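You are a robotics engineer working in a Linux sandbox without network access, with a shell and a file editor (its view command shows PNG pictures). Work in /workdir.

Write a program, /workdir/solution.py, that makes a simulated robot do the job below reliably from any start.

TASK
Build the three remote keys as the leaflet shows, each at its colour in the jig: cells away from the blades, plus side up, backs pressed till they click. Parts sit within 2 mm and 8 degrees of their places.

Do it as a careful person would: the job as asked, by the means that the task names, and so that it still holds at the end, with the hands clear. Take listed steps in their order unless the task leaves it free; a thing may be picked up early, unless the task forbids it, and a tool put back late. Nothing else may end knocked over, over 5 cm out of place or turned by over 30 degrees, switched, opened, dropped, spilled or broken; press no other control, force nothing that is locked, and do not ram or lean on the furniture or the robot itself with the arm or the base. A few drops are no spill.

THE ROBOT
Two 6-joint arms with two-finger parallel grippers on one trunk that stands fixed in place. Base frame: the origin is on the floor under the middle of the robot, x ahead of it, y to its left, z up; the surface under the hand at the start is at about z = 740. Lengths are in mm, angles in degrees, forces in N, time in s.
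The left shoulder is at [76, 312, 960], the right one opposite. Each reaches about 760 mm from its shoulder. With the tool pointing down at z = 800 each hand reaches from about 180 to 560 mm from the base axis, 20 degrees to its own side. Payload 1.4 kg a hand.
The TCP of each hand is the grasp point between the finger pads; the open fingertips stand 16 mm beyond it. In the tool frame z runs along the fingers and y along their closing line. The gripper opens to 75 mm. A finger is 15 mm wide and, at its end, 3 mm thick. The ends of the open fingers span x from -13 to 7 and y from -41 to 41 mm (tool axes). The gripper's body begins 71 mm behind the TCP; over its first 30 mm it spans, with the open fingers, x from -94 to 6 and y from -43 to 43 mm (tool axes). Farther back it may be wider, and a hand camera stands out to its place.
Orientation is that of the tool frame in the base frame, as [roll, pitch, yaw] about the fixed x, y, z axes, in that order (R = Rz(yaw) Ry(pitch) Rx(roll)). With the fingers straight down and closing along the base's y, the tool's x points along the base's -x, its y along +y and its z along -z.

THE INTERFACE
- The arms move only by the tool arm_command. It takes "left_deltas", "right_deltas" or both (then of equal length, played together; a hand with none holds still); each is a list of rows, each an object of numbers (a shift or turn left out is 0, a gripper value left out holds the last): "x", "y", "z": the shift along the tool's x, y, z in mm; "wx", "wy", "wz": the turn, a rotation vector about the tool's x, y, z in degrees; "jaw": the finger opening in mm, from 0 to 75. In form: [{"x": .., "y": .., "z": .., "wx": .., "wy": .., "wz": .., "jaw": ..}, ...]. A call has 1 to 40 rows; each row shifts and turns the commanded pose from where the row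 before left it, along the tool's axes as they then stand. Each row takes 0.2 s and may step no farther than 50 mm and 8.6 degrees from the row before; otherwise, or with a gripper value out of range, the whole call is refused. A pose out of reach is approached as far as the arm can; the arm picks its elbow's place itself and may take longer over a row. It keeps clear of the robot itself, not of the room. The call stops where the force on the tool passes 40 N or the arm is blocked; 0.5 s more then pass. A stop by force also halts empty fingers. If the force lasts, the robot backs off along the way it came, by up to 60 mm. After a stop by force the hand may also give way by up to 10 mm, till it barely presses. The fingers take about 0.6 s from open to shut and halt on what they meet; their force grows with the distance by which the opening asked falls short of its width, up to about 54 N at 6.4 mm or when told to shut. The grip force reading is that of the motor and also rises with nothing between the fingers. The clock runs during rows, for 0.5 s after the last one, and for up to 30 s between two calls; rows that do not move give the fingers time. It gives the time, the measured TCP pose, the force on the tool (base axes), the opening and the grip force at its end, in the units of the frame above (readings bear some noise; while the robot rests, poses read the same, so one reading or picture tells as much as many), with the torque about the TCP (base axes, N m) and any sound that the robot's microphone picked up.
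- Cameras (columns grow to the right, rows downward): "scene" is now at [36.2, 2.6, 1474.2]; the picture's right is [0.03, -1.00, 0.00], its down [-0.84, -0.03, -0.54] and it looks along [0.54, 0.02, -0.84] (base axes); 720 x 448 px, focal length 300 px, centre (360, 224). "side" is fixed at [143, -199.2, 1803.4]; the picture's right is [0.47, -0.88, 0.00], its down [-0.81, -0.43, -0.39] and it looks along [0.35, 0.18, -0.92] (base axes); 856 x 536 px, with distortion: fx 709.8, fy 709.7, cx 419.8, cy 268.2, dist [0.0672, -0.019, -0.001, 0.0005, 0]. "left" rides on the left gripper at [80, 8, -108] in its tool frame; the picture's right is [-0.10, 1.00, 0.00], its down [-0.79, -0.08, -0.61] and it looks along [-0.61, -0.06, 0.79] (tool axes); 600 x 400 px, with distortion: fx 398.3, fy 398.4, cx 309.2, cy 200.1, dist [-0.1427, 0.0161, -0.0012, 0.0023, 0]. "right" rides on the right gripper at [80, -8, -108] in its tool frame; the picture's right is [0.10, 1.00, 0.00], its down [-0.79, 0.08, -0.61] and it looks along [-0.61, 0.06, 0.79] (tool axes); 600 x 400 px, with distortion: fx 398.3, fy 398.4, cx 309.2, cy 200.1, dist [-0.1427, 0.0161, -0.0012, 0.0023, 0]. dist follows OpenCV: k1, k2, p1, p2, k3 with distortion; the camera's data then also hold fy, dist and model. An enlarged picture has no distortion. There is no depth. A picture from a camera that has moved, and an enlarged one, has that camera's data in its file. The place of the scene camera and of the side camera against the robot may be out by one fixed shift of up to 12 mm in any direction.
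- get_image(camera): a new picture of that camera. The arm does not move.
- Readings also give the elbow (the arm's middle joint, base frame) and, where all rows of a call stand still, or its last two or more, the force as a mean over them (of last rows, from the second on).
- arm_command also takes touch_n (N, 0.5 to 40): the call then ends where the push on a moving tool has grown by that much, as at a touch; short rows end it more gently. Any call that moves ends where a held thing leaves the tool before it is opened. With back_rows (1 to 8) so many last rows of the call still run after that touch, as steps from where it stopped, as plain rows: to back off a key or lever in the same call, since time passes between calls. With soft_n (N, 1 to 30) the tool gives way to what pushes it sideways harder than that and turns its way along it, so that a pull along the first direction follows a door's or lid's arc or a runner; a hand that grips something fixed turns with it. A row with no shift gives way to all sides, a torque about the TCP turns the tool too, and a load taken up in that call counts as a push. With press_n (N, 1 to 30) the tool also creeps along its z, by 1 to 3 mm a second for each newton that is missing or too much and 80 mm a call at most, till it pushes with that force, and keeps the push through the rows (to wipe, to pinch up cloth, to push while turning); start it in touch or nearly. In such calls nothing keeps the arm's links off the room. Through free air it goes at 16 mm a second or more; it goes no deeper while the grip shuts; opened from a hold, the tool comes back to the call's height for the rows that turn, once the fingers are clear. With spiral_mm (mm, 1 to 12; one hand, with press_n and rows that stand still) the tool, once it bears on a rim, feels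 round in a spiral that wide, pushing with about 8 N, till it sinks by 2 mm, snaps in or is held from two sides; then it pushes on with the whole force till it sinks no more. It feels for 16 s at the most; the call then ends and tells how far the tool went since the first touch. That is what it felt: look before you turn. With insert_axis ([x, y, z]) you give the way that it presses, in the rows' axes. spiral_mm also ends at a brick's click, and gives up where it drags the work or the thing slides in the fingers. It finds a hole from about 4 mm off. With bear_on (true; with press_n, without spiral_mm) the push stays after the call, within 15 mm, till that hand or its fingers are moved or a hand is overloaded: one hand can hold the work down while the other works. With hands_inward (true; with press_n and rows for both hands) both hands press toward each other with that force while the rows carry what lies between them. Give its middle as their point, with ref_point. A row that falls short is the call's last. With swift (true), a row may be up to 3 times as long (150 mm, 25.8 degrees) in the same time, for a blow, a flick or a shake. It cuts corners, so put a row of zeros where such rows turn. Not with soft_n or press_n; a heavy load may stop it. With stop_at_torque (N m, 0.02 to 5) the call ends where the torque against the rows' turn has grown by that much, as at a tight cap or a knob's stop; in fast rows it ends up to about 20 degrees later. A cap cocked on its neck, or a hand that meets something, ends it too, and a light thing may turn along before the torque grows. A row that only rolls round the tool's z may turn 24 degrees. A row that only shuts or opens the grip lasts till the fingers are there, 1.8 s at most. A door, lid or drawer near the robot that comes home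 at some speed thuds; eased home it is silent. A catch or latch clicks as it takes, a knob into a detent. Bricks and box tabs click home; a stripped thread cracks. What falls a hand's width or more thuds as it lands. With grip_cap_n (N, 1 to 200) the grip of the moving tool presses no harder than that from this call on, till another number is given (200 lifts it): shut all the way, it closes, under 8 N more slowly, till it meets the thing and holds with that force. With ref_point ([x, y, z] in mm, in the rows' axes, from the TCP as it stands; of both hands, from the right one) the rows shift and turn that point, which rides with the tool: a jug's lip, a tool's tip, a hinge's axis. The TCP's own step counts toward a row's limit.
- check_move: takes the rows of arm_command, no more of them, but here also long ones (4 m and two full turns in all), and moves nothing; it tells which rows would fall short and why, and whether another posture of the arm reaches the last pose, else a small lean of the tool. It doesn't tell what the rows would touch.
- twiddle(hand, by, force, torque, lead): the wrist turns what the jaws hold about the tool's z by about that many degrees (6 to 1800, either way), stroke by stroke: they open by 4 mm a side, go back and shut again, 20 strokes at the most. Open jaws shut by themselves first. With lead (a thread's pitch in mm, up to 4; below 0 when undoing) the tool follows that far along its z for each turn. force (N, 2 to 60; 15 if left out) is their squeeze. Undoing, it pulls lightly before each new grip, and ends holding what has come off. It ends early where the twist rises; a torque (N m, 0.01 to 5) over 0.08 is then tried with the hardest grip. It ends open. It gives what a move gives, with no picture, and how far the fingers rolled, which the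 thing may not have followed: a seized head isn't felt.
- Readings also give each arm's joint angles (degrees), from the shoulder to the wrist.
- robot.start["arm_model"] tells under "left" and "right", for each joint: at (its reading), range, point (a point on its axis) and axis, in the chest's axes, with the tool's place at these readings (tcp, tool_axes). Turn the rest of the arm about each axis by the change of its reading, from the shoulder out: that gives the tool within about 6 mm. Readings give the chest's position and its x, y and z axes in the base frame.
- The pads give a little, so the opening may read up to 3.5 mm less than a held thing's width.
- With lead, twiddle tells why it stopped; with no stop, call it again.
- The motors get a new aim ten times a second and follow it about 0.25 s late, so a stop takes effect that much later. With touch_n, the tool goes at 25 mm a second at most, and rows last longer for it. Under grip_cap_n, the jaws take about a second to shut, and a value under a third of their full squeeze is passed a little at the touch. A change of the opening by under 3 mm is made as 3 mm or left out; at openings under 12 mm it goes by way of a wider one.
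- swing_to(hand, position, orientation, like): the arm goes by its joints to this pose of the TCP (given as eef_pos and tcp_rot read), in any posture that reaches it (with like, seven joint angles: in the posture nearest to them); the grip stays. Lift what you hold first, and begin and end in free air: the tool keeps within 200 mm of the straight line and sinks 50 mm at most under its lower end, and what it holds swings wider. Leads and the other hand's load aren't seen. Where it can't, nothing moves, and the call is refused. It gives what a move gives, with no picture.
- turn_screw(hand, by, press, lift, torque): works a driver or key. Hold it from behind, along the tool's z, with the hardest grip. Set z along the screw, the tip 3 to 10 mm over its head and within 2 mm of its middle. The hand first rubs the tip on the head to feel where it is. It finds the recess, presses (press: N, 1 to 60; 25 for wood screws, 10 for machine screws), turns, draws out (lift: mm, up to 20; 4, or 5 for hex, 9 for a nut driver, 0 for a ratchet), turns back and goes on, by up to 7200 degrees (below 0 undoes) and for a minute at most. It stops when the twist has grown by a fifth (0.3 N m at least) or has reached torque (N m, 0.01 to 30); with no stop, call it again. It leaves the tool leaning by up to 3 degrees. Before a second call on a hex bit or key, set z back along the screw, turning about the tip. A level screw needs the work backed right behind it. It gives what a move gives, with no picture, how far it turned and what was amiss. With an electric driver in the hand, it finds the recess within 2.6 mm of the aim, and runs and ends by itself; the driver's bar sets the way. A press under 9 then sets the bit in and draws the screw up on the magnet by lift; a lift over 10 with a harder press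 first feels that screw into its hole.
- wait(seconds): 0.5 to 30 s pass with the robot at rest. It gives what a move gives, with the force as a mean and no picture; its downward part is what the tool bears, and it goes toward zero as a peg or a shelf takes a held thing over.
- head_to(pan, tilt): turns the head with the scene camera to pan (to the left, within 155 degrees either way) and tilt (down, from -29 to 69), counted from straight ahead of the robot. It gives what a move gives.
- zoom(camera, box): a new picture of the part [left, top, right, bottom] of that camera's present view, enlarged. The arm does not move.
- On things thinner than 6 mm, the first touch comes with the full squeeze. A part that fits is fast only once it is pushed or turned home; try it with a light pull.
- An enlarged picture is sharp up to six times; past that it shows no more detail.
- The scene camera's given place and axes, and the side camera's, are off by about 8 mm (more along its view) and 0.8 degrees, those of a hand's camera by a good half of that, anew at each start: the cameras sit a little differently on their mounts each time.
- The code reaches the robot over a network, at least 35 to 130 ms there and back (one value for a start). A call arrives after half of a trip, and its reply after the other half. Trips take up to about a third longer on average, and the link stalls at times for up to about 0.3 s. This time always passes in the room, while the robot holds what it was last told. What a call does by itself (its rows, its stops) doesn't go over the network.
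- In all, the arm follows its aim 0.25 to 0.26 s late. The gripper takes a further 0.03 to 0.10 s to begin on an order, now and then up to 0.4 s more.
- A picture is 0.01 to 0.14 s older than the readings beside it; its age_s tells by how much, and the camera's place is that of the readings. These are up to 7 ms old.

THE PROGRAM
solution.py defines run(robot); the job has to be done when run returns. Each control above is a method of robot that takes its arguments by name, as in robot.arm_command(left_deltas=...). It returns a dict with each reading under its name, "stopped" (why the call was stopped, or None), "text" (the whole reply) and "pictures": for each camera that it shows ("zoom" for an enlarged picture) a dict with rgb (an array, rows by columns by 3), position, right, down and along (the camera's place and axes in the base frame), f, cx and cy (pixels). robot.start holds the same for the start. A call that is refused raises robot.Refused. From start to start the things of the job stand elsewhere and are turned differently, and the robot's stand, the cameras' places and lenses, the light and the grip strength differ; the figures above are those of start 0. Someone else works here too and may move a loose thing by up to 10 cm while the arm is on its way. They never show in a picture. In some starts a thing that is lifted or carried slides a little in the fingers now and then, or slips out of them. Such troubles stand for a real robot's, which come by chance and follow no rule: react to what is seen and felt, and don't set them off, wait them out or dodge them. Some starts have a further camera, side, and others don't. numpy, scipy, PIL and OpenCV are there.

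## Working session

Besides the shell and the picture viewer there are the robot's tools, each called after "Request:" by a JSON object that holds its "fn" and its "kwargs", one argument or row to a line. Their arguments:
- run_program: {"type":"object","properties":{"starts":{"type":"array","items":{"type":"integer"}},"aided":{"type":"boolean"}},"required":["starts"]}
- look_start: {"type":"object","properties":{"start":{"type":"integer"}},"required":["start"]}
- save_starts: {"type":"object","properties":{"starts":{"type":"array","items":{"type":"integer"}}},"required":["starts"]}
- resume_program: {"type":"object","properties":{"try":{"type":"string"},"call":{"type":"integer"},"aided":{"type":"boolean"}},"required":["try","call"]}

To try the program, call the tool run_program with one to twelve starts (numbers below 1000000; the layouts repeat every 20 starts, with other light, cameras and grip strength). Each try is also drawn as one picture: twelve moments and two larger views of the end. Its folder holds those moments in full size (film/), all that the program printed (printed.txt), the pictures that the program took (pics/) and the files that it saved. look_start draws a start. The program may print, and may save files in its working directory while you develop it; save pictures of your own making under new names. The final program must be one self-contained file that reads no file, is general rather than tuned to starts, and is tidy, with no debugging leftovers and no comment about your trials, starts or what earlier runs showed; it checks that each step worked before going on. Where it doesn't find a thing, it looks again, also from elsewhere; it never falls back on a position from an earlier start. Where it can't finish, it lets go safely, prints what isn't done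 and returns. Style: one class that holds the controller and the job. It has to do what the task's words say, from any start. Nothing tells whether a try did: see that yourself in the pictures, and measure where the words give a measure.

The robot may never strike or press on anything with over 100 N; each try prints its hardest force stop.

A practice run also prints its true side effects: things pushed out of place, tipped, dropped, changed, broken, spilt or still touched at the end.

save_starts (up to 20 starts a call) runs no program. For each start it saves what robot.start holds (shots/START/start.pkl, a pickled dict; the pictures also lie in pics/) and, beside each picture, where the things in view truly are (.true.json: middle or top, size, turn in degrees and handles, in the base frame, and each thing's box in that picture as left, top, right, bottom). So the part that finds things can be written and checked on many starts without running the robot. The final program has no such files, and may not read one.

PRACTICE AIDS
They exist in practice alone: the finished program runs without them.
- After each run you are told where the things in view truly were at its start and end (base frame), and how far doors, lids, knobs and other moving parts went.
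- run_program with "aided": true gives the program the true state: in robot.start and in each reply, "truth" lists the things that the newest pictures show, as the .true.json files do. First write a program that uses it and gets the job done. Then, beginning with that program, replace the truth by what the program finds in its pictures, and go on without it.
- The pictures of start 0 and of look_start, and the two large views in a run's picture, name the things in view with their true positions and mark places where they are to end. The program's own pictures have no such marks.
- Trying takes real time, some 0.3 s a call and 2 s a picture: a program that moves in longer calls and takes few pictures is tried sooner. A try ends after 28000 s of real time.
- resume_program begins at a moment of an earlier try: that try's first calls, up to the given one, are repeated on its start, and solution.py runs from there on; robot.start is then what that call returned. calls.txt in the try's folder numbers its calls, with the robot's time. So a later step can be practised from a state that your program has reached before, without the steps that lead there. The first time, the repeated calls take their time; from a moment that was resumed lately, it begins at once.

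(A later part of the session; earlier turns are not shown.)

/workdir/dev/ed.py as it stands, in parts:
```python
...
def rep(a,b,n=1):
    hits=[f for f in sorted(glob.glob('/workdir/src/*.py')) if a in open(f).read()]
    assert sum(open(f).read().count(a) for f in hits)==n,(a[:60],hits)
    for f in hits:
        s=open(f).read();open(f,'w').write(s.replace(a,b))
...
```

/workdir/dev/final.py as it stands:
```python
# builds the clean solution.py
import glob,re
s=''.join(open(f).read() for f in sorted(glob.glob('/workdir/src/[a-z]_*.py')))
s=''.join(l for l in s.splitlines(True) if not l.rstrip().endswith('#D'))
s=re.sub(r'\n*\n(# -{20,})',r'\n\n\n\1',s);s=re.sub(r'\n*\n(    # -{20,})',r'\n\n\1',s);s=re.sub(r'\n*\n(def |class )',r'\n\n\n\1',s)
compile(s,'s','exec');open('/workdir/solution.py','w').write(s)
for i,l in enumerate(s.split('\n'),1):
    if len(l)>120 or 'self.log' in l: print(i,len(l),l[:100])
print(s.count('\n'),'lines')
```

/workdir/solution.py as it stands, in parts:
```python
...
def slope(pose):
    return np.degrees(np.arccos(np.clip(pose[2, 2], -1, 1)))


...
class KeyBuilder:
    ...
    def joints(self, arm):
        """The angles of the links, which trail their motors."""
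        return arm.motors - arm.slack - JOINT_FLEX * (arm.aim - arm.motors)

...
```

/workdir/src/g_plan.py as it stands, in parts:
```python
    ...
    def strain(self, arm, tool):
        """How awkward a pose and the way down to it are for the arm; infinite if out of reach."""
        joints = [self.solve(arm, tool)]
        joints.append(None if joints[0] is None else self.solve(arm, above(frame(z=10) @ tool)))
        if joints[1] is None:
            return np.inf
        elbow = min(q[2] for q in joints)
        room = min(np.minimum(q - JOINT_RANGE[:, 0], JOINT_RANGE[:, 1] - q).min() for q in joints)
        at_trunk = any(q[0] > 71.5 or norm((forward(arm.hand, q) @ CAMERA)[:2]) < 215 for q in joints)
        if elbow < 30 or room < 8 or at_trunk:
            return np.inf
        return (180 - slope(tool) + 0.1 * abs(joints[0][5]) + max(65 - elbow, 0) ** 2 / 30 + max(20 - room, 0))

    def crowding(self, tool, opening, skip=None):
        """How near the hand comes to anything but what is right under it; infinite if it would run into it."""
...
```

```bash
cd /workdir; cp -r src /tmp/src_v6; cd dev; python3 - <<'E'
from ed import *
rep("""        elbow = min(q[2] for q in joints)
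""","""        elbow, folded = sorted(q[2] for q in joints)
""",1)
rep("""        return (180 - slope(tool) + 0.1 * abs(joints[0][5]) + max(65 - elbow, 0) ** 2 / 30 + max(20 - room, 0))
""","""        return (180 - slope(tool) + 0.1 * abs(joints[0][5]) + max(65 - elbow, 0) ** 2 / 30 + max(20 - room, 0)
                + 10 * max(folded - 140, 0))
""",1)
E
cd ..; sed -n 1,18p src/g_plan.py; python3 dev/final.py; grep -n -i -E "truth|self\.log|pickle|open\(|#D|start[ _]?[0-9]|trial[s]? " solution.py | grep -v "trial = \|trial, \|trial in\|, trial" | head; python3 -m pyflakes solution.py 2>&1 | head; grep -n "#" solution.py | grep -v "# ---"
```

```text
    # ------------------------------------------------------------ choosing a grasp

    def strain(self, arm, tool):
        """How awkward a pose and the way down to it are for the arm; infinite if out of reach."""
        joints = [self.solve(arm, tool)]
        joints.append(None if joints[0] is None else self.solve(arm, above(frame(z=10) @ tool)))
        if joints[1] is None:
            return np.inf
        elbow, folded = sorted(q[2] for q in joints)
        room = min(np.minimum(q - JOINT_RANGE[:, 0], JOINT_RANGE[:, 1] - q).min() for q in joints)
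        at_trunk = any(q[0] > 71.5 or norm((forward(arm.hand, q) @ CAMERA)[:2]) < 215 for q in joints)
        if elbow < 30 or room < 8 or at_trunk:
            return np.inf
        return (180 - slope(tool) + 0.1 * abs(joints[0][5]) + max(65 - elbow, 0) ** 2 / 30 + max(20 - room, 0)
                + 10 * max(folded - 140, 0))

    def crowding(self, tool, opening, skip=None):
        """How near the hand comes to anything but what is right under it; infinite if it would run into it."""
1841 lines
python3.13: No module named pyflakes
106:# A part's frame lies in the middle of its underside, with x toward the blade. A shape is a set of
107:# edge samples (point, tangent, colour step, visibility rule), a set of convex solids, its size (length,
108:# width, corner radius, height), some spots on its face that show its colour, and a spot to touch it at.
113:LEFT_POSTS = ((-45, 59.6, 19, 0), (CELL_POST_X, 11.7, 11.7, 5.85))  # x, length, width, corner radius
291:FINGER_SECTIONS = ((16, -5.2, 2.7), (-11.4, -30, 7.6), (-66, -72, 31))  # z, rear x, thickness
293:HAND_ROOM = ((120, -95, 28), (135, -115, 28), (-98, -56, 84))  # x, z and half width that the camera and the body need
611:TIP, CAMERA = np.array([0, 0, 16, 1]), np.array([80, 0, -108, 1])  # in the tool's frame
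612:BIAS_SIZES = np.r_[0.7, 1, 1, 2, 2, 2,  # zero points of the joints
613:                   12, 12, 3, 0.3, 0.3, 1,  # the head camera's idea of the room
614:                   3, 3, 3, 2, 2, 2,  # the wrist
615:                   1, 1, 1, 0.4, 0.4, 0.4,  # play, which changes as the arm moves
616:                   1, 1, 1]  # sag of the three pitching joints
617:JOINT_STIFFNESS = np.array([80, 80, 80, 10, 10, 10])  # N m / rad
618:JOINT_LAG = np.array([[-0.28, -1.4, -0.3, -0.65, -0.48, -0.38],  # by how much a joint stops short, either way
620:JOINT_STEP = np.array([0.06, 0.5, 0.3, 0.25, 0.4, 0.3])  # the least that a joint slips
621:JOINT_PLAY = np.array([0.11, 0.03, 0.01, 0.03, 0.06, 0.03])  # half of the backlash
622:JOINT_FLEX = np.array([0.04, 0.05, 0.03, 0.03, 0.05, 0.01])  # share of the motor's lead by which a link yields
624:PATIENCE = 8  # how often a step may fail
626:TURNING_TILT = -29  # of the hand, as it takes a part to turn it over
627:FITTING_TILTS = {"shell": 48, "board": 48, "cell": 48, "back": 33}  # the most, as it puts a part into its seat
628:MOUTH = 3.0  # height over its seat at which a part meets the rim
629:LEEWAY = {"shell": 1.8, "board": 1.4, "cell": 2.0}  # how far off its seat's middle a part may be seen
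631:GRIPS = {  # x, top, depth and width of what is gripped, the turns of the hand, and whether the part can be fitted so
1391:        self.misses.append(part.pose @ grasp.pose)  # a grasp counts as a miss till the part is lifted
```

Request:
{"fn": "run_program", "kwargs": {
  "starts": [200,201,202,203,204,205,206,207,208,209,210,211]
}}

```text
start 200: the program ran to its end; ended at 676 s after 648 calls; force stops 0; side effects: none; picture: runs/066_start200/film.png
truly, at the start (base frame, mm): key shell middle [457.0, 188.0, 759.0], turned -88.0 degrees; circuit board middle [475.0, -233.0, 759.0], turned -85.0 degrees; coin cell middle [533.0, 247.0, 748.0], turned -74.0 degrees; key shell middle [445.0, 126.0, 759.0], turned -88.0 degrees; circuit board middle [480.0, -303.0, 759.0], turned -87.0 degrees; coin cell middle [546.0, 201.0, 757.0], turned -85.0 degrees; key shell middle [439.0, 254.0, 759.0], turned -91.0 degrees; circuit board middle [487.0, -361.0, 759.0], turned -85.0 degrees; coin cell middle [547.0, 138.0, 757.0], turned -67.0 degrees; key back middle [643.0, -376.0, 748.0], turned 18.0 degrees; key back middle [625.0, -183.0, 748.0], turned -75.0 degrees; key back middle [571.0, -288.0, 754.0], turned -85.0 degrees
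truly, at the end (base frame, mm): key shell middle [491.0, 26.0, 756.0], turned -85.0 degrees; circuit board middle [485.0, -127.0, 759.0], turned -84.0 degrees; coin cell middle [456.0, 23.0, 761.0], turned -109.0 degrees; key shell middle [498.0, -49.0, 756.0], turned -85.0 degrees; circuit board middle [478.0, -50.0, 759.0], turned -84.0 degrees; coin cell middle [470.0, -129.0, 760.0], turned -116.0 degrees; key shell middle [505.0, -124.0, 756.0], turned -85.0 degrees; circuit board middle [471.0, 24.0, 759.0], turned -84.0 degrees; coin cell middle [463.0, -52.0, 760.0], turned -92.0 degrees; key back middle [471.0, 24.0, 763.0], turned 96.0 degrees; key back middle [478.0, -51.0, 763.0], turned -85.0 degrees; key back middle [485.0, -126.0, 763.0], turned -85.0 degrees

start 201: the program ran to its end; ended at 716 s after 748 calls; force stops 0; side effects: none; picture: runs/066_start201/film.png
truly, at the start (base frame, mm): key shell middle [489.0, 237.0, 759.0], turned -87.0 degrees; circuit board middle [478.0, -194.0, 759.0], turned -90.0 degrees; coin cell middle [572.0, 281.0, 748.0], turned -83.0 degrees; key shell middle [493.0, 168.0, 759.0], turned -90.0 degrees; circuit board middle [478.0, -258.0, 759.0], turned -90.0 degrees; coin cell middle [575.0, 240.0, 748.0], turned -93.0 degrees; key shell middle [489.0, 297.0, 759.0], turned -89.0 degrees; circuit board middle [481.0, -318.0, 759.0], turned -92.0 degrees; coin cell middle [591.0, 178.0, 753.0], turned -85.0 degrees; key back middle [568.0, -407.0, 744.0], turned -6.0 degrees; key back middle [568.0, -195.0, 754.0], turned -90.0 degrees; key back middle [668.0, -313.0, 744.0], turned -23.0 degrees
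truly, at the end (base frame, mm): key shell middle [517.0, 61.0, 756.0], turned -90.0 degrees; circuit board middle [496.0, 60.0, 759.0], turned -90.0 degrees; coin cell middle [482.0, 60.0, 760.0], turned -91.0 degrees; key shell middle [517.0, -14.0, 756.0], turned -90.0 degrees; circuit board middle [498.0, -89.0, 759.0], turned -90.0 degrees; coin cell middle [482.0, -14.0, 760.0], turned -117.0 degrees; key shell middle [518.0, -89.0, 756.0], turned -90.0 degrees; circuit board middle [497.0, -14.0, 759.0], turned -90.0 degrees; coin cell middle [483.0, -90.0, 760.0], turned 172.0 degrees; key back middle [497.0, 61.0, 763.0], turned 90.0 degrees; key back middle [497.0, -14.0, 763.0], turned -90.0 degrees; key back middle [498.0, -89.0, 763.0], turned 90.0 degrees
fit_part: stopped in row 6 (left hand): the held thing left the tool; the commanded pose is now the measured one

start 202: the program ran to its end; ended at 1329 s after 1074 calls; force stops 0; side effects: none; picture: runs/066_start202/film.png
truly, at the start (base frame, mm): key shell middle [479.0, 232.0, 759.0], turned -88.0 degrees; circuit board middle [461.0, -199.0, 759.0], turned -90.0 degrees; coin cell middle [575.0, 270.0, 748.0], turned -92.0 degrees; key shell middle [480.0, 160.0, 759.0], turned -86.0 degrees; circuit board middle [460.0, -263.0, 759.0], turned -90.0 degrees; coin cell middle [573.0, 227.0, 757.0], turned -90.0 degrees; key shell middle [478.0, 298.0, 759.0], turned -91.0 degrees; circuit board middle [471.0, -321.0, 759.0], turned -86.0 degrees; coin cell middle [570.0, 172.0, 754.0], turned -91.0 degrees; key back middle [575.0, -387.0, 747.0], turned -165.0 degrees; key back middle [551.0, -199.0, 754.0], turned -90.0 degrees; key back middle [550.0,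 -263.0, 754.0], turned -90.0 degrees
truly, at the end (base frame, mm): key shell middle [501.0, 57.0, 756.0], turned -90.0 degrees; circuit board middle [480.0, 56.0, 759.0], turned -90.0 degrees; coin cell middle [466.0, -93.0, 760.0], turned 23.0 degrees; key shell middle [501.0, -18.0, 756.0], turned -91.0 degrees; circuit board middle [481.0, -92.0, 759.0], turned -90.0 degrees; coin cell middle [466.0, 56.0, 760.0], turned -85.0 degrees; key shell middle [501.0, -93.0, 756.0], turned -90.0 degrees; circuit board middle [481.0, -17.0, 759.0], turned -91.0 degrees; coin cell middle [501.0, 166.0, 756.0], turned -160.0 degrees; key back middle [481.0, 57.0, 763.0], turned -90.0 degrees; key back middle [551.0, -199.0, 754.0], turned -90.0 degrees; key back middle [481.0, -93.0, 763.0], turned -90.0 degrees
fit_part: stopped in row 3 (right hand): the held thing left the tool; the commanded pose is now the measured one
fit_part: stopped in row 4 (left hand): the held thing left the tool; the commanded pose is now the measured one
inspect: a cell is not where it was
fit_part: a cell can't be gripped where it lies
fit_part: a cell can't be gripped where it lies
inspect: a cell is not where it was
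fit_part: a cell is nowhere to be seen
inspect: a cell is not where it was
inspect: a cell is not where it was
fit_part: a cell is nowhere to be seen
inspect: a cell is not where it was
inspect: a cell is not where it was
inspect: a cell is not where it was
inspect: a cell is not where it was
fit_part: a cell is nowhere to be seen
inspect: a cell is not where it was
inspect: a cell is not where it was
inspect: a cell is not where it was
inspect: a cell is not where it was
fit_part: a cell is nowhere to be seen
inspect: a cell is not where it was
fit_part: a cell is nowhere to be seen
fit_part: a cell is not where it was
not done: the cell of the white key
not done: the back of the white key

start 203: the program ran to its end; ended at 826 s after 746 calls; force stops 0; side effects: none; picture: runs/066_start203/film.png
truly, at the start (base frame, mm): key shell middle [441.0, 305.0, 759.0], turned -84.0 degrees; circuit board middle [472.0, -120.0, 759.0], turned -84.0 degrees; coin cell middle [531.0, 365.0, 752.0], turned -84.0 degrees; key shell middle [448.0, 241.0, 759.0], turned -84.0 degrees; circuit board middle [479.0, -184.0, 759.0], turned -84.0 degrees; coin cell middle [536.0, 315.0, 757.0], turned -84.0 degrees; key shell middle [447.0, 365.0, 759.0], turned -88.0 degrees; circuit board middle [486.0, -247.0, 759.0], turned -84.0 degrees; coin cell middle [536.0, 270.0, 748.0], turned -101.0 degrees; key back middle [607.0, -364.0, 744.0], turned 24.0 degrees; key back middle [662.0, -119.0, 744.0], turned -160.0 degrees; key back middle [645.0, -234.0, 748.0], turned 99.0 degrees; leaflet middle [774.0, 143.0, 873.0], turned -83.0 degrees
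truly, at the end (base frame, mm): key shell middle [484.0, 138.0, 756.0], turned -84.0 degrees; circuit board middle [464.0, 136.0, 759.0], turned -85.0 degrees; coin cell middle [465.0, -15.0, 760.0], turned 130.0 degrees; key shell middle [492.0, 65.0, 756.0], turned -84.0 degrees; circuit board middle [473.0, 62.0, 759.0], turned -83.0 degrees; key shell middle [500.0, -11.0, 756.0], turned -84.0 degrees; circuit board middle [480.0, -13.0, 759.0], turned -84.0 degrees; coin cell middle [458.0, 60.0, 760.0], turned -58.0 degrees; key back middle [464.0, 136.0, 763.0], turned 97.0 degrees; key back middle [472.0, 63.0, 763.0], turned -84.0 degrees; key back middle [480.0, -13.0, 763.0], turned 96.0 degrees
fit_part: the board of the red key doesn't go home
fit_part: stopped in row 7 (left hand): the held thing left the tool; the commanded pose is now the measured one
fit_part: a cell is not where it was

start 204: the program ran to its end; ended at 801 s after 751 calls; force stops 0; side effects: none; picture: runs/066_start204/film.png
truly, at the start (base frame, mm): key shell middle [458.0, 299.0, 759.0], turned -84.0 degrees; circuit board middle [486.0, -126.0, 759.0], turned -84.0 degrees; coin cell middle [549.0, 364.0, 754.0], turned -89.0 degrees; key shell middle [470.0, 233.0, 759.0], turned -75.0 degrees; circuit board middle [489.0, -188.0, 759.0], turned -82.0 degrees; coin cell middle [551.0, 306.0, 757.0], turned -79.0 degrees; key shell middle [456.0, 370.0, 759.0], turned -85.0 degrees; circuit board middle [499.0, -253.0, 759.0], turned -84.0 degrees; coin cell middle [560.0, 245.0, 757.0], turned -84.0 degrees; key back middle [704.0, -185.0, 744.0], turned 49.0 degrees; key back middle [623.0, -65.0, 748.0], turned -64.0 degrees; key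 back middle [582.0, -180.0, 754.0], turned -84.0 degrees
truly, at the end (base frame, mm): key shell middle [499.0, 133.0, 756.0], turned -84.0 degrees; circuit board middle [488.0, 56.0, 759.0], turned -84.0 degrees; coin cell middle [480.0, -20.0, 760.0], turned -164.0 degrees; key shell middle [507.0, 59.0, 756.0], turned -84.0 degrees; circuit board middle [496.0, -18.0, 759.0], turned -84.0 degrees; coin cell middle [465.0, 129.0, 760.0], turned 162.0 degrees; key shell middle [515.0, -17.0, 756.0], turned -84.0 degrees; circuit board middle [479.0, 131.0, 759.0], turned -84.0 degrees; coin cell middle [472.0, 54.0, 760.0], turned -123.0 degrees; key back middle [479.0, 131.0, 763.0], turned 96.0 degrees; key back middle [487.0, 57.0, 763.0], turned -84.0 degrees; key back middle [495.0, -19.0, 763.0], turned -84.0 degrees
fit_part: a board is not where it was
fit_part: a back is not where it was

start 205: the program ran to its end; ended at 678 s after 686 calls; force stops 0; side effects: none; picture: runs/066_start205/film.png
truly, at the start (base frame, mm): key shell middle [489.0, 202.0, 759.0], turned -93.0 degrees; circuit board middle [455.0, -222.0, 759.0], turned -93.0 degrees; coin cell middle [585.0, 252.0, 754.0], turned -104.0 degrees; key shell middle [484.0, 132.0, 759.0], turned -97.0 degrees; circuit board middle [449.0, -281.0, 759.0], turned -93.0 degrees; coin cell middle [578.0, 183.0, 748.0], turned -98.0 degrees; key shell middle [490.0, 259.0, 759.0], turned -94.0 degrees; circuit board middle [458.0, -346.0, 759.0], turned -95.0 degrees; coin cell middle [573.0, 131.0, 754.0], turned -83.0 degrees; key back middle [539.0, -354.0, 754.0], turned -93.0 degrees; key back middle [583.0, -137.0, 751.0], turned 64.0 degrees; key back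 middle [542.0, -290.0, 754.0], turned -93.0 degrees
truly, at the end (base frame, mm): key shell middle [506.0, 31.0, 756.0], turned -93.0 degrees; circuit board middle [486.0, 32.0, 759.0], turned -93.0 degrees; coin cell middle [468.0, -43.0, 760.0], turned -22.0 degrees; key shell middle [503.0, -44.0, 756.0], turned -93.0 degrees; circuit board middle [479.0, -118.0, 759.0], turned -92.0 degrees; coin cell middle [471.0, 33.0, 760.0], turned -99.0 degrees; key shell middle [499.0, -119.0, 756.0], turned -93.0 degrees; circuit board middle [483.0, -43.0, 759.0], turned -92.0 degrees; coin cell middle [464.0, -118.0, 760.0], turned 76.0 degrees; key back middle [486.0, 32.0, 763.0], turned -93.0 degrees; key back middle [483.0, -43.0, 763.0], turned 87.0 degrees; key back middle [479.0, -118.0, 763.0], turned -93.0 degrees
fit_part: a cell is not where it was

start 206: the program ran to its end; ended at 638 s after 650 calls; force stops 0; side effects: none; picture: runs/066_start206/film.png
truly, at the start (base frame, mm): key shell middle [443.0, 243.0, 759.0], turned -90.0 degrees; circuit board middle [473.0, -191.0, 759.0], turned -91.0 degrees; coin cell middle [544.0, 304.0, 757.0], turned -80.0 degrees; key shell middle [465.0, 175.0, 759.0], turned -82.0 degrees; circuit board middle [465.0, -248.0, 759.0], turned -98.0 degrees; coin cell middle [550.0, 238.0, 755.0], turned -96.0 degrees; key shell middle [448.0, 310.0, 759.0], turned -92.0 degrees; circuit board middle [463.0, -313.0, 759.0], turned -87.0 degrees; coin cell middle [550.0, 181.0, 757.0], turned -87.0 degrees; key back middle [692.0, -272.0, 744.0], turned 65.0 degrees; key back middle [544.0, -120.0, 753.0], turned 119.0 degrees; key back middle [549.0, -245.0, 754.0], turned -87.0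 degrees
truly, at the end (base frame, mm): key shell middle [484.0, 73.0, 756.0], turned -87.0 degrees; circuit board middle [464.0, 72.0, 759.0], turned -87.0 degrees; coin cell middle [450.0, 71.0, 760.0], turned -32.0 degrees; key shell middle [487.0, -2.0, 756.0], turned -87.0 degrees; circuit board middle [471.0, -79.0, 759.0], turned -87.0 degrees; coin cell middle [455.0, -80.0, 760.0], turned -82.0 degrees; key shell middle [491.0, -78.0, 756.0], turned -87.0 degrees; circuit board middle [468.0, -3.0, 759.0], turned -87.0 degrees; coin cell middle [453.0, -4.0, 760.0], turned 84.0 degrees; key back middle [464.0, 72.0, 763.0], turned 93.0 degrees; key back middle [467.0, -3.0, 763.0], turned 93.0 degrees; key back middle [471.0, -79.0, 763.0], turned -87.0 degrees
fit_part: a pose is out of reach
fit_part: the arm has fallen short

start 207: the program ran to its end; ended at 782 s after 813 calls; force stops 0; side effects: none; picture: runs/066_start207/film.png
truly, at the start (base frame, mm): key shell middle [462.0, 122.0, 759.0], turned -93.0 degrees; circuit board middle [428.0, -303.0, 759.0], turned -93.0 degrees; coin cell middle [551.0, 170.0, 748.0], turned -94.0 degrees; key shell middle [453.0, 60.0, 759.0], turned -95.0 degrees; circuit board middle [437.0, -370.0, 759.0], turned -93.0 degrees; coin cell middle [547.0, 96.0, 748.0], turned -90.0 degrees; key shell middle [472.0, 185.0, 759.0], turned -93.0 degrees; circuit board middle [421.0, -431.0, 759.0], turned -93.0 degrees; coin cell middle [545.0, 56.0, 748.0], turned -97.0 degrees; key back middle [549.0, -521.0, 744.0], turned -163.0 degrees; key back middle [581.0, -323.0, 748.0], turned 23.0 degrees; key back middle [577.0, -430.0, 748.0], turned -34.0 degrees
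truly, at the end (base frame, mm): key shell middle [483.0, -51.0, 756.0], turned -93.0 degrees; circuit board middle [459.0, -124.0, 759.0], turned -93.0 degrees; coin cell middle [438.0, -198.0, 760.0], turned 29.0 degrees; key shell middle [478.0, -125.0, 756.0], turned -93.0 degrees; circuit board middle [454.0, -199.0, 759.0], turned -93.0 degrees; coin cell middle [448.0, -49.0, 760.0], turned -123.0 degrees; key shell middle [474.0, -200.0, 756.0], turned -93.0 degrees; circuit board middle [463.0, -49.0, 759.0], turned -92.0 degrees; coin cell middle [444.0, -123.0, 761.0], turned -128.0 degrees; key back middle [463.0, -49.0, 763.0], turned -94.0 degrees; key back middle [458.0, -124.0, 763.0], turned 87.0 degrees; key back middle [454.0, -199.0, 763.0], turned 86.0 degrees
fit_part: the board of the blue key doesn't go home
fit_part: the fingers have missed a cell

start 208: the program ran to its end; ended at 653 s after 661 calls; force stops 0; side effects: none; picture: runs/066_start208/film.png
truly, at the start (base frame, mm): key shell middle [503.0, 278.0, 759.0], turned -100.0 degrees; circuit board middle [450.0, -140.0, 759.0], turned -95.0 degrees; coin cell middle [606.0, 337.0, 757.0], turned -98.0 degrees; key shell middle [499.0, 218.0, 759.0], turned -95.0 degrees; circuit board middle [461.0, -205.0, 759.0], turned -96.0 degrees; coin cell middle [587.0, 275.0, 752.0], turned -92.0 degrees; key shell middle [511.0, 346.0, 759.0], turned -95.0 degrees; circuit board middle [437.0, -268.0, 759.0], turned -95.0 degrees; coin cell middle [595.0, 210.0, 757.0], turned -91.0 degrees; key back middle [420.0, -362.0, 744.0], turned -156.0 degrees; key back middle [539.0, -149.0, 754.0], turned -95.0 degrees; key back middle [651.0, -192.0, 744.0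], turned 180.0 degrees
truly, at the end (base frame, mm): key shell middle [513.0, 111.0, 756.0], turned -95.0 degrees; circuit board middle [493.0, 113.0, 759.0], turned -96.0 degrees; coin cell middle [471.0, 39.0, 760.0], turned -138.0 degrees; key shell middle [506.0, 35.0, 756.0], turned -95.0 degrees; circuit board middle [487.0, 38.0, 759.0], turned -95.0 degrees; coin cell middle [465.0, -36.0, 760.0], turned 45.0 degrees; key shell middle [499.0, -39.0, 756.0], turned -95.0 degrees; circuit board middle [480.0, -37.0, 759.0], turned -95.0 degrees; coin cell middle [478.0, 114.0, 760.0], turned -107.0 degrees; key back middle [493.0, 113.0, 763.0], turned -95.0 degrees; key back middle [486.0, 37.0, 763.0], turned -95.0 degrees; key back middle [479.0, -37.0, 763.0], turned -95.0 degrees

start 209: the program ran to its end; ended at 752 s after 812 calls; force stops 0; side effects: none; picture: runs/066_start209/film.png
truly, at the start (base frame, mm): key shell middle [494.0, 129.0, 759.0], turned -91.0 degrees; circuit board middle [437.0, -301.0, 759.0], turned -93.0 degrees; coin cell middle [583.0, 181.0, 752.0], turned -107.0 degrees; key shell middle [504.0, 66.0, 759.0], turned -97.0 degrees; circuit board middle [434.0, -360.0, 759.0], turned -95.0 degrees; coin cell middle [576.0, 135.0, 748.0], turned -96.0 degrees; key shell middle [502.0, 190.0, 759.0], turned -95.0 degrees; circuit board middle [428.0, -423.0, 759.0], turned -95.0 degrees; coin cell middle [586.0, 71.0, 748.0], turned -96.0 degrees; key back middle [485.0, -513.0, 744.0], turned 42.0 degrees; key back middle [530.0, -305.0, 754.0], turned -95.0 degrees; key back middle [710.0, -426.0, 744.0], turned 38.0 degrees
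truly, at the end (base frame, mm): key shell middle [504.0, -46.0, 756.0], turned -95.0 degrees; circuit board middle [477.0, -118.0, 759.0], turned -94.0 degrees; coin cell middle [455.0, -191.0, 760.0], turned -85.0 degrees; key shell middle [497.0, -120.0, 756.0], turned -95.0 degrees; circuit board middle [469.0, -193.0, 759.0], turned -96.0 degrees; coin cell middle [470.0, -43.0, 760.0], turned -118.0 degrees; key shell middle [490.0, -195.0, 756.0], turned -95.0 degrees; circuit board middle [485.0, -44.0, 759.0], turned -96.0 degrees; coin cell middle [462.0, -117.0, 760.0], turned -75.0 degrees; key back middle [484.0, -44.0, 763.0], turned 85.0 degrees; key back middle [477.0, -118.0, 763.0], turned -95.0 degrees; key back middle [470.0, -193.0, 763.0], turned 85.0 degrees
fit_part: stopped in row 5 (right hand): the held thing left the tool; the commanded pose is now the measured one
recover: a back is not where it was

start 210: the program ran to its end; ended at 785 s after 806 calls; force stops 0; side effects: none; picture: runs/066_start210/film.png
truly, at the start (base frame, mm): key shell middle [541.0, 91.0, 759.0], turned -90.0 degrees; circuit board middle [495.0, -332.0, 759.0], turned -94.0 degrees; coin cell middle [639.0, 149.0, 757.0], turned -94.0 degrees; key shell middle [523.0, 33.0, 759.0], turned -96.0 degrees; circuit board middle [491.0, -396.0, 759.0], turned -94.0 degrees; coin cell middle [634.0, 103.0, 748.0], turned -85.0 degrees; key shell middle [549.0, 155.0, 759.0], turned -88.0 degrees; circuit board middle [493.0, -455.0, 759.0], turned -90.0 degrees; coin cell middle [633.0, 42.0, 748.0], turned -99.0 degrees; key back middle [708.0, -447.0, 744.0], turned 17.0 degrees; key back middle [600.0, -216.0, 756.0], turned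 7.0 degrees; key back middle [581.0, -402.0, 754.0], turned -94.0 degrees
truly, at the end (base frame, mm): key shell middle [552.0, -80.0, 756.0], turned -94.0 degrees; circuit board middle [522.0, -228.0, 759.0], turned -93.0 degrees; coin cell middle [516.0, -76.0, 760.0], turned -118.0 degrees; key shell middle [546.0, -155.0, 756.0], turned -94.0 degrees; circuit board middle [527.0, -154.0, 759.0], turned -94.0 degrees; coin cell middle [511.0, -152.0, 760.0], turned -73.0 degrees; key shell middle [542.0, -230.0, 756.0], turned -94.0 degrees; circuit board middle [532.0, -78.0, 759.0], turned -94.0 degrees; coin cell middle [506.0, -228.0, 760.0], turned -120.0 degrees; key back middle [532.0, -79.0, 763.0], turned 86.0 degrees; key back middle [526.0, -154.0, 763.0], turned 86.0 degrees; key back middle [522.0, -228.0, 763.0], turned -93.0 degrees

start 211: the program ran to its end; ended at 715 s after 704 calls; force stops 0; side effects: none; picture: runs/066_start211/film.png
truly, at the start (base frame, mm): key shell middle [457.0, 239.0, 759.0], turned -88.0 degrees; circuit board middle [455.0, -187.0, 759.0], turned -88.0 degrees; coin cell middle [551.0, 306.0, 757.0], turned -88.0 degrees; key shell middle [446.0, 182.0, 759.0], turned -88.0 degrees; circuit board middle [456.0, -247.0, 759.0], turned -95.0 degrees; coin cell middle [555.0, 220.0, 748.0], turned -88.0 degrees; key shell middle [460.0, 299.0, 759.0], turned -94.0 degrees; circuit board middle [472.0, -310.0, 759.0], turned -86.0 degrees; coin cell middle [555.0, 178.0, 757.0], turned -88.0 degrees; key back middle [573.0, -439.0, 744.0], turned 139.0 degrees; key back middle [601.0, -161.0, 747.0], turned 53.0 degrees; key back middle [707.0, -283.0, 744.0], turned -126.0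 degrees
truly, at the end (base frame, mm): key shell middle [487.0, 69.0, 756.0], turned -88.0 degrees; circuit board middle [466.0, 68.0, 759.0], turned -88.0 degrees; coin cell middle [451.0, 68.0, 760.0], turned -176.0 degrees; key shell middle [489.0, -4.0, 756.0], turned -88.0 degrees; circuit board middle [471.0, -81.0, 759.0], turned -88.0 degrees; coin cell middle [453.0, -5.0, 760.0], turned -124.0 degrees; key shell middle [491.0, -81.0, 756.0], turned -88.0 degrees; circuit board middle [468.0, -4.0, 759.0], turned -88.0 degrees; coin cell middle [456.0, -81.0, 760.0], turned -115.0 degrees; key back middle [467.0, 69.0, 763.0], turned 92.0 degrees; key back middle [469.0, -5.0, 763.0], turned 92.0 degrees; key back middle [471.0, -81.0, 763.0], turned -88.0 degrees
fit_part: a back is not where it was
```

View /workdir/runs/066_start202/film.png

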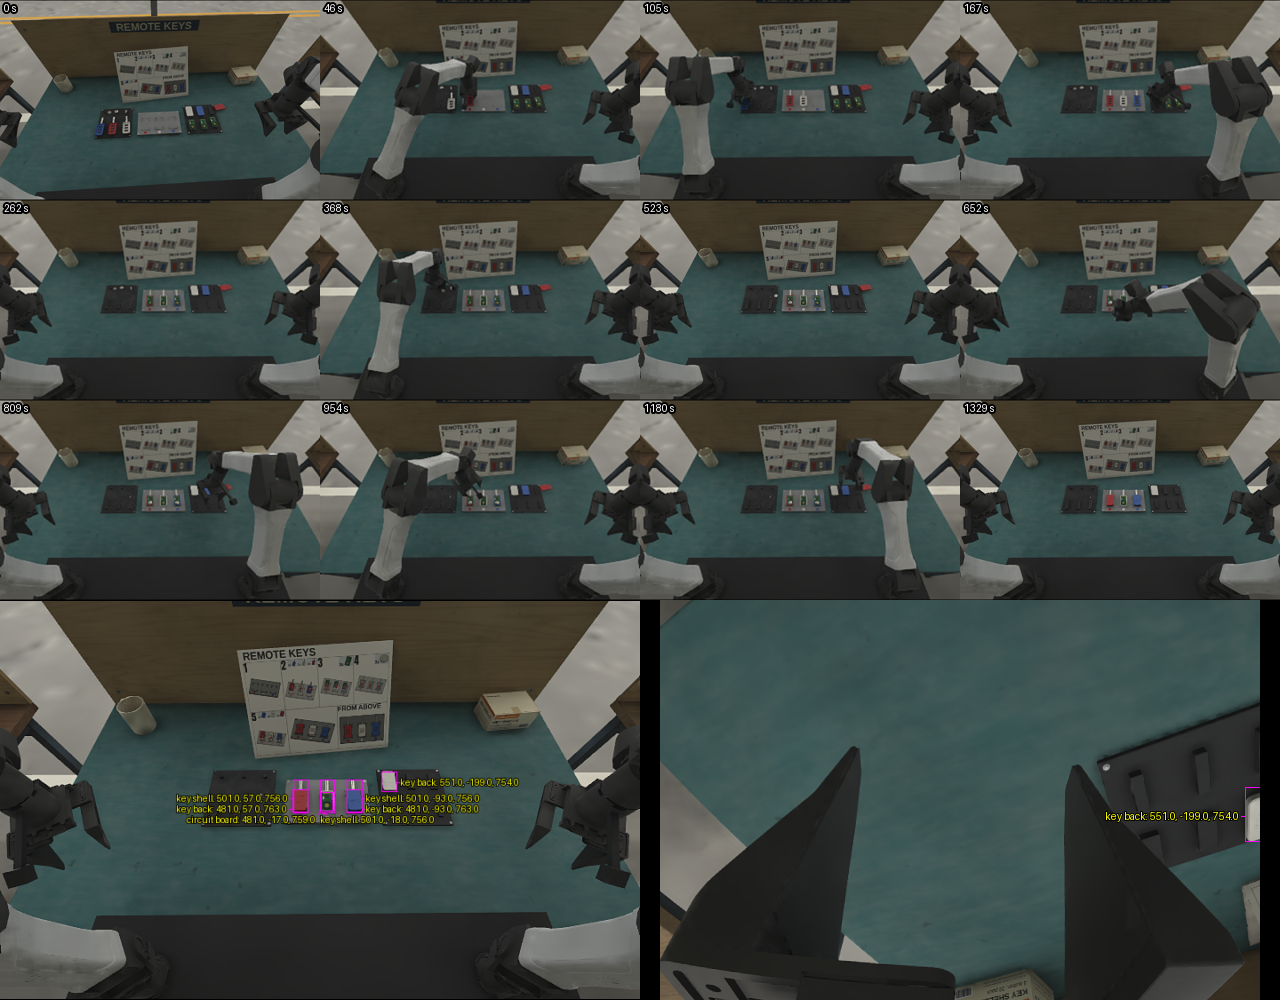

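```bash
cd /workdir; cp solution.py dev/final_v2.py; ls runs/066_start202 | head; ls runs/066_start202/pics | grep png | wc -l; grep -n -i -E "left the tool|thud|heard" runs/066_start202/calls.txt | cut -c1-250 | head -20; sed -n 1,5p runs/066_start202/calls.txt | cut -c1-300; cat dev/sv.py; cat dev/mk.py
```

```text
calls.txt
film
film.png
pics
printed.txt
solution.py
413
1 1.3 s head_to
2 3.1 s arm_command
3 5.2 s arm_command
4 5.3 s get_image
5 5.4 s zoom
# sv.py RUN [which...] : the jig in the head surveys of unaided runs (default: the last two)
import sys,glob,json,os,cv2,numpy as np
def surveys(r):
    out=[]
    for f in sorted(glob.glob(r+'/pics/*_scene.png'),key=lambda f:int(os.path.basename(f).split('_')[0])):
        n=int(os.path.basename(f).split('_')[0])
        fs=[f'{r}/pics/{n+i:03d}_zoom.png' for i in range(1,9)]
        if all(map(os.path.exists,fs)): out.append((n,fs))
    return out
def mosaic(fs):
    t=[cv2.resize(cv2.imread(f),(720,448)) for f in fs]
    return np.vstack([np.hstack(t[:4]),np.hstack(t[4:])])
def jigbox(im):
    s=cv2.GaussianBlur(im,(0,0),2).astype(float)
    ch=s/s.sum(2,keepdims=True).clip(1)
    red=(ch[...,2]>0.52).astype(np.float32);blue=((ch[...,0]>0.46)&(s[...,0]>1.35*s[...,1])).astype(np.float32)
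    p=[]
    for m in (red,blue):
        m[:230]=0
        b=cv2.GaussianBlur(m,(0,0),25);p.append(np.unravel_index(b.argmax(),b.shape))
    y,x=np.mean(p,0).astype(int);y=min(max(y,140),im.shape[0]-160)
    return y-130,y+150,x-230,x+230
if __name__=='__main__':
    rs=[x for a in sys.argv[1].split(',') for x in sorted(glob.glob(f'/workdir/runs/{a}*'))];tiles=[]
    for r in rs:
        S=surveys(r);b=jigbox(mosaic(S[-1][1]))
        if len(sys.argv)>2 and sys.argv[2]=='all': pick=range(len(S))
        elif len(sys.argv)>2: pick=[int(a) for a in sys.argv[2:]]
        else: pick=(-2,-1)
        for i in pick:
            c=mosaic(S[i][1])[b[0]:b[1],b[2]:b[3]].copy()
            cv2.putText(c,f'{r[-8:]} #{S[i][0]}',(3,14),0,0.5,(0,255,255),1);tiles.append(c)
    while len(tiles)%4: tiles.append(0*tiles[0])
    cv2.imwrite('/workdir/view/a.png',np.vstack([np.hstack(tiles[i:i+4]) for i in range(0,len(tiles),4)]))
# usage: mk.py MAIN [RUN CALL]  -> builds solution.py with the debugging harness (and a saved state)
import sys,glob,pickle,base64,zlib
s=''.join(open(f).read() for f in sorted(glob.glob('/workdir/src/[a-y]_*.py')))+open('/workdir/dev/dbg.py').read()+open(f'/workdir/dev/{sys.argv[1]}.py').read()
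if len(sys.argv)>2:
    d=pickle.load(open(glob.glob(f'/workdir/runs/{sys.argv[2]}*/dbg.pkl')[0],'rb'))
    n=int(sys.argv[3]);d=d['states'][n] if n in d['states'] else {**d['heads'],**d['looks']}[n]['state']
    s+=f'\nN0={sys.argv[-1]}\nimport base64,zlib\nSTATE=zlib.decompress(base64.b64decode({base64.b64encode(zlib.compress(d))!r}))\n'
compile(s,'s','exec');open('/workdir/solution.py','w').write(s)
```

```bash
cd /workdir; awk '$2>380 && $2<640' runs/066_start202/calls.txt | grep -v zoom | awk '{printf "%s:%s:%s ", $1,$2,substr($4,1,3)} END{print ""}'; ls runs/066_start202/pics | grep png | sort -n | awk -F_ '{printf "%s ", $0}' | sed 's/.png//g' | cut -c1-5000
```

```text
370:380.6:arm 371:381.8:arm 372:384.2:arm 373:385.6:arm 374:385.7:get 375:388.5:arm 376:388.6:get 378:390.2:arm 379:390.2:get 380:391.1:arm 381:391.9:arm 382:392.0:get 383:392.8:arm 384:393.6:arm 385:394.4:arm 386:395.2:arm 387:395.9:arm 388:396.7:arm 389:397.5:arm 390:398.5:arm 391:399.3:arm 392:400.1:arm 393:400.8:arm 394:401.9:arm 395:401.9:get 396:402.8:arm 397:403.6:arm 398:404.4:arm 399:405.2:arm 400:405.9:arm 401:406.7:arm 402:407.5:arm 403:408.3:arm 404:409.1:arm 405:409.9:arm 406:410.6:arm 407:411.4:arm 408:411.5:get 409:413.0:arm 410:415.6:arm 411:415.6:get 412:419.7:arm 413:419.8:get 414:421.1:arm 415:421.2:get 416:422.2:arm 417:423.2:arm 418:424.1:arm 419:424.9:arm 420:425.7:arm 421:426.5:arm 422:427.4:arm 423:428.1:arm 424:428.9:arm 425:429.7:arm 426:429.8:get 427:430.7:arm 428:431.6:arm 429:431.6:get 430:433.2:arm 431:435.0:arm 432:439.0:arm 433:439.0:get 435:440.3:arm 436:441.3:arm 437:441.3:get 438:442.2:arm 439:443.0:arm 440:443.8:arm 441:444.6:arm 442:445.8:arm 443:446.9:arm 444:448.1:arm 445:449.3:arm 446:451.3:arm 447:452.3:arm 448:452.4:get 450:454.2:arm 451:454.3:get 452:455.9:arm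 453:455.9:get 454:463.0:arm 455:463.1:get 457:463.4:get 458:467.1:arm 459:467.2:get 461:467.4:get 462:471.1:arm 463:471.1:get 465:471.4:get 466:475.1:arm 467:475.2:get 469:475.4:get 470:478.5:arm 471:478.6:get 480:484.7:arm 481:484.8:get 482:489.8:arm 483:489.8:get 484:496.7:arm 485:496.7:get 486:507.2:arm 487:507.3:get 489:507.6:get 490:511.3:arm 491:511.3:get 493:511.6:get 494:515.5:arm 495:515.5:get 497:515.8:get 498:519.5:arm 499:519.6:get 501:519.8:get 502:523.0:arm 503:523.1:get 512:529.1:arm 513:529.1:get 514:534.0:arm 515:534.0:get 516:540.1:arm 517:540.3:get 518:545.9:arm 519:549.5:arm 520:549.5:get 521:558.0:arm 522:561.0:arm 523:561.0:get 525:561.4:get 526:566.4:arm 527:566.5:get 529:568.0:arm 530:568.1:get 531:568.9:arm 532:569.7:arm 533:570.5:arm 534:570.5:get 535:571.4:arm 536:572.2:arm 537:573.0:arm 538:573.7:arm 539:574.5:arm 540:575.3:arm 541:576.1:arm 542:576.9:arm 543:577.6:arm 544:578.4:arm 545:579.2:arm 546:580.0:arm 547:580.1:get 548:580.9:arm 549:581.7:arm 550:582.5:arm 551:583.3:arm 552:584.2:arm 553:585.0:arm 554:585.8:arm 555:586.5:arm 556:587.3:arm 557:588.1:arm 558:588.9:arm 559:589.7:arm 560:589.7:get 561:591.2:arm 562:593.6:arm 563:593.6:get 564:598.4:arm 565:598.5:get 566:600.6:arm 567:600.7:get 568:601.6:arm 569:602.8:arm 570:605.4:arm 571:609.4:arm 572:613.2:arm 573:613.2:get 574:617.3:arm 575:617.4:get 577:619.1:arm 578:619.2:get 579:620.0:arm 580:620.1:get 581:620.9:arm 582:621.7:arm 583:622.5:arm 584:623.3:arm 585:624.1:arm 586:624.8:arm 587:625.6:arm 588:626.4:arm 589:627.2:arm 590:628.0:arm 591:628.8:arm 592:629.5:arm 593:629.6:get 594:630.4:arm 595:631.2:arm 596:632.0:arm 597:632.8:arm 598:633.6:arm 599:634.3:arm 600:635.1:arm 601:635.9:arm 602:636.7:arm 603:637.5:arm 604:638.2:arm 605:639.0:arm 606:639.1:get 607:639.9:arm 
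000_left 000_right 000_scene 000_side 005_scene 006_zoom 007_zoom 008_zoom 009_zoom 010_zoom 011_zoom 012_zoom 013_zoom 016_right 020_left 022_left 024_left 026_left 032_left 036_left 038_left 040_left 048_left 050_left 053_left 062_left 065_left 067_left 069_left 071_left 079_left 083_left 085_left 087_left 092_left 096_left 109_left 111_left 113_left 116_left 126_left 129_left 132_left 134_left 142_right 144_right 146_right 148_right 150_right 154_right 156_right 163_scene 164_zoom 165_zoom 166_zoom 167_zoom 168_zoom 169_zoom 170_zoom 171_zoom 173_right 175_scene 176_zoom 177_zoom 178_zoom 179_zoom 180_zoom 181_zoom 182_zoom 183_zoom 185_right 188_right 193_right 195_right 198_right 201_right 203_right 209_right 212_right 219_right 222_right 224_right 227_right 229_right 232_right 235_right 237_right 241_right 243_right 245_right 253_right 255_right 257_right 263_right 266_right 269_right 271_right 273_right 278_right 281_right 287_right 290_scene 291_zoom 292_zoom 293_zoom 294_zoom 295_zoom 296_zoom 297_zoom 298_zoom 300_left 301_zoom 303_left 306_left 316_left 319_left 326_scene 327_zoom 328_zoom 329_zoom 330_zoom 331_zoom 332_zoom 333_zoom 334_zoom 336_left 338_left 341_left 344_right 348_left 349_zoom 351_left 352_zoom 354_left 357_left 370_left 384_left 398_left 401_left 403_left 405_left 411_left 414_left 415_zoom 417_left 420_left 433_left 447_left 450_left 452_left 454_left 465_left 469_left 473_left 474_zoom 477_left 488_left 489_zoom 492_left 494_left 496_left 497_zoom 498_left 500_left 501_zoom 502_left 504_left 505_zoom 506_left 508_left 509_zoom 510_left 513_scene 514_zoom 515_zoom 516_zoom 517_zoom 518_zoom 519_zoom 520_zoom 521_zoom 523_left 525_left 527_left 530_left 531_zoom 532_left 534_left 535_zoom 536_left 538_left 539_zoom 540_left 542_left 543_zoom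 544_left 546_scene 547_zoom 548_zoom 549_zoom 550_zoom 551_zoom 552_zoom 553_zoom 554_zoom 556_left 558_left 560_left 563_right 567_left 568_zoom 569_left 571_left 572_zoom 574_left 578_left 591_left 605_left 608_left 610_left 612_left 618_right 620_right 621_zoom 624_right 626_right 639_right 652_right 660_right 663_right 666_right 678_right 680_right 682_right 683_zoom 685_right 687_right 691_right 695_right 699_right 701_right 703_right 709_right 720_right 731_right 735_right 739_right 743_right 744_zoom 748_right 763_right 764_zoom 767_left 769_left 771_left 773_left 776_left 778_left 780_left 783_right 785_right 787_right 789_right 791_right 793_right 796_right 798_scene 799_zoom 800_zoom 801_zoom 802_zoom 803_zoom 804_zoom 805_zoom 806_zoom 808_left 810_left 812_left 815_right 818_left 820_left 823_left 825_left 827_left 830_right 832_right 834_right 836_right 838_right 840_right 842_right 844_scene 845_zoom 846_zoom 847_zoom 848_zoom 849_zoom 850_zoom 851_zoom 852_zoom 854_left 857_right 860_left 863_right 866_left 869_left 871_left 873_left 875_left 877_left 879_left 882_right 884_right 886_right 888_right 890_right 892_right 895_right 897_scene 898_zoom 899_zoom 900_zoom 901_zoom 902_zoom 903_zoom 904_zoom 905_zoom 907_left 910_right 913_left 916_right 919_left 922_right 926_left 928_left 930_left 932_left 935_right 937_right 939_right 941_right 943_right 945_right 947_right 949_right 951_scene 952_zoom 953_zoom 954_zoom 955_zoom 956_zoom 957_zoom 958_zoom 959_zoom 961_left 963_left 965_left 967_left 969_left 971_left 973_left 976_right 978_right 980_right 982_right 985_right 987_right 989_right 991_right 993_scene 994_zoom 995_zoom 996_zoom 997_zoom 998_zoom 999_zoom 1000_zoom 1001_zoom 1003_right 1005_scene 1006_zoom 1007_zoom 1008_zoom 1009_zoom 1010_zoom 1011_zoom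 1012_zoom 1013_zoom 1015_right 1017_right 1019_right 1026_right 1029_right 1031_right 1033_right 1042_right 1049_right 1052_right 1065_right 1069_right 1071_right 1073_right 1078_right 1089_right 1092_right 1094_right 1096_right 1103_right 1108_right 1111_right 1113_right 1126_right 1130_right 
```

```bash
cd /workdir; cat > dev/sheet.py <<'E'
import sys,cv2,glob,numpy as np
r=glob.glob('/workdir/runs/'+sys.argv[1]+'*')[0];T=[]
for n in sys.argv[2:]:
    f=glob.glob(f'{r}/pics/{int(n):03d}_*.png')[0];im=cv2.resize(cv2.imread(f),(600,400))
    im=(255*(im/255.)**0.7).astype(np.uint8)
    cv2.putText(im,f.split('/')[-1],(3,14),0,0.5,(0,255,255),1);T.append(im)
while len(T)%3:T.append(0*T[0])
cv2.imwrite('/workdir/view/a.png',np.vstack([np.hstack(T[i:i+3]) for i in range(0,len(T),3)]))
E
python3 dev/sheet.py 066_start202 473 474 477 488 489 492 494 496 497 523 525 527
```

```text
(no output)
```

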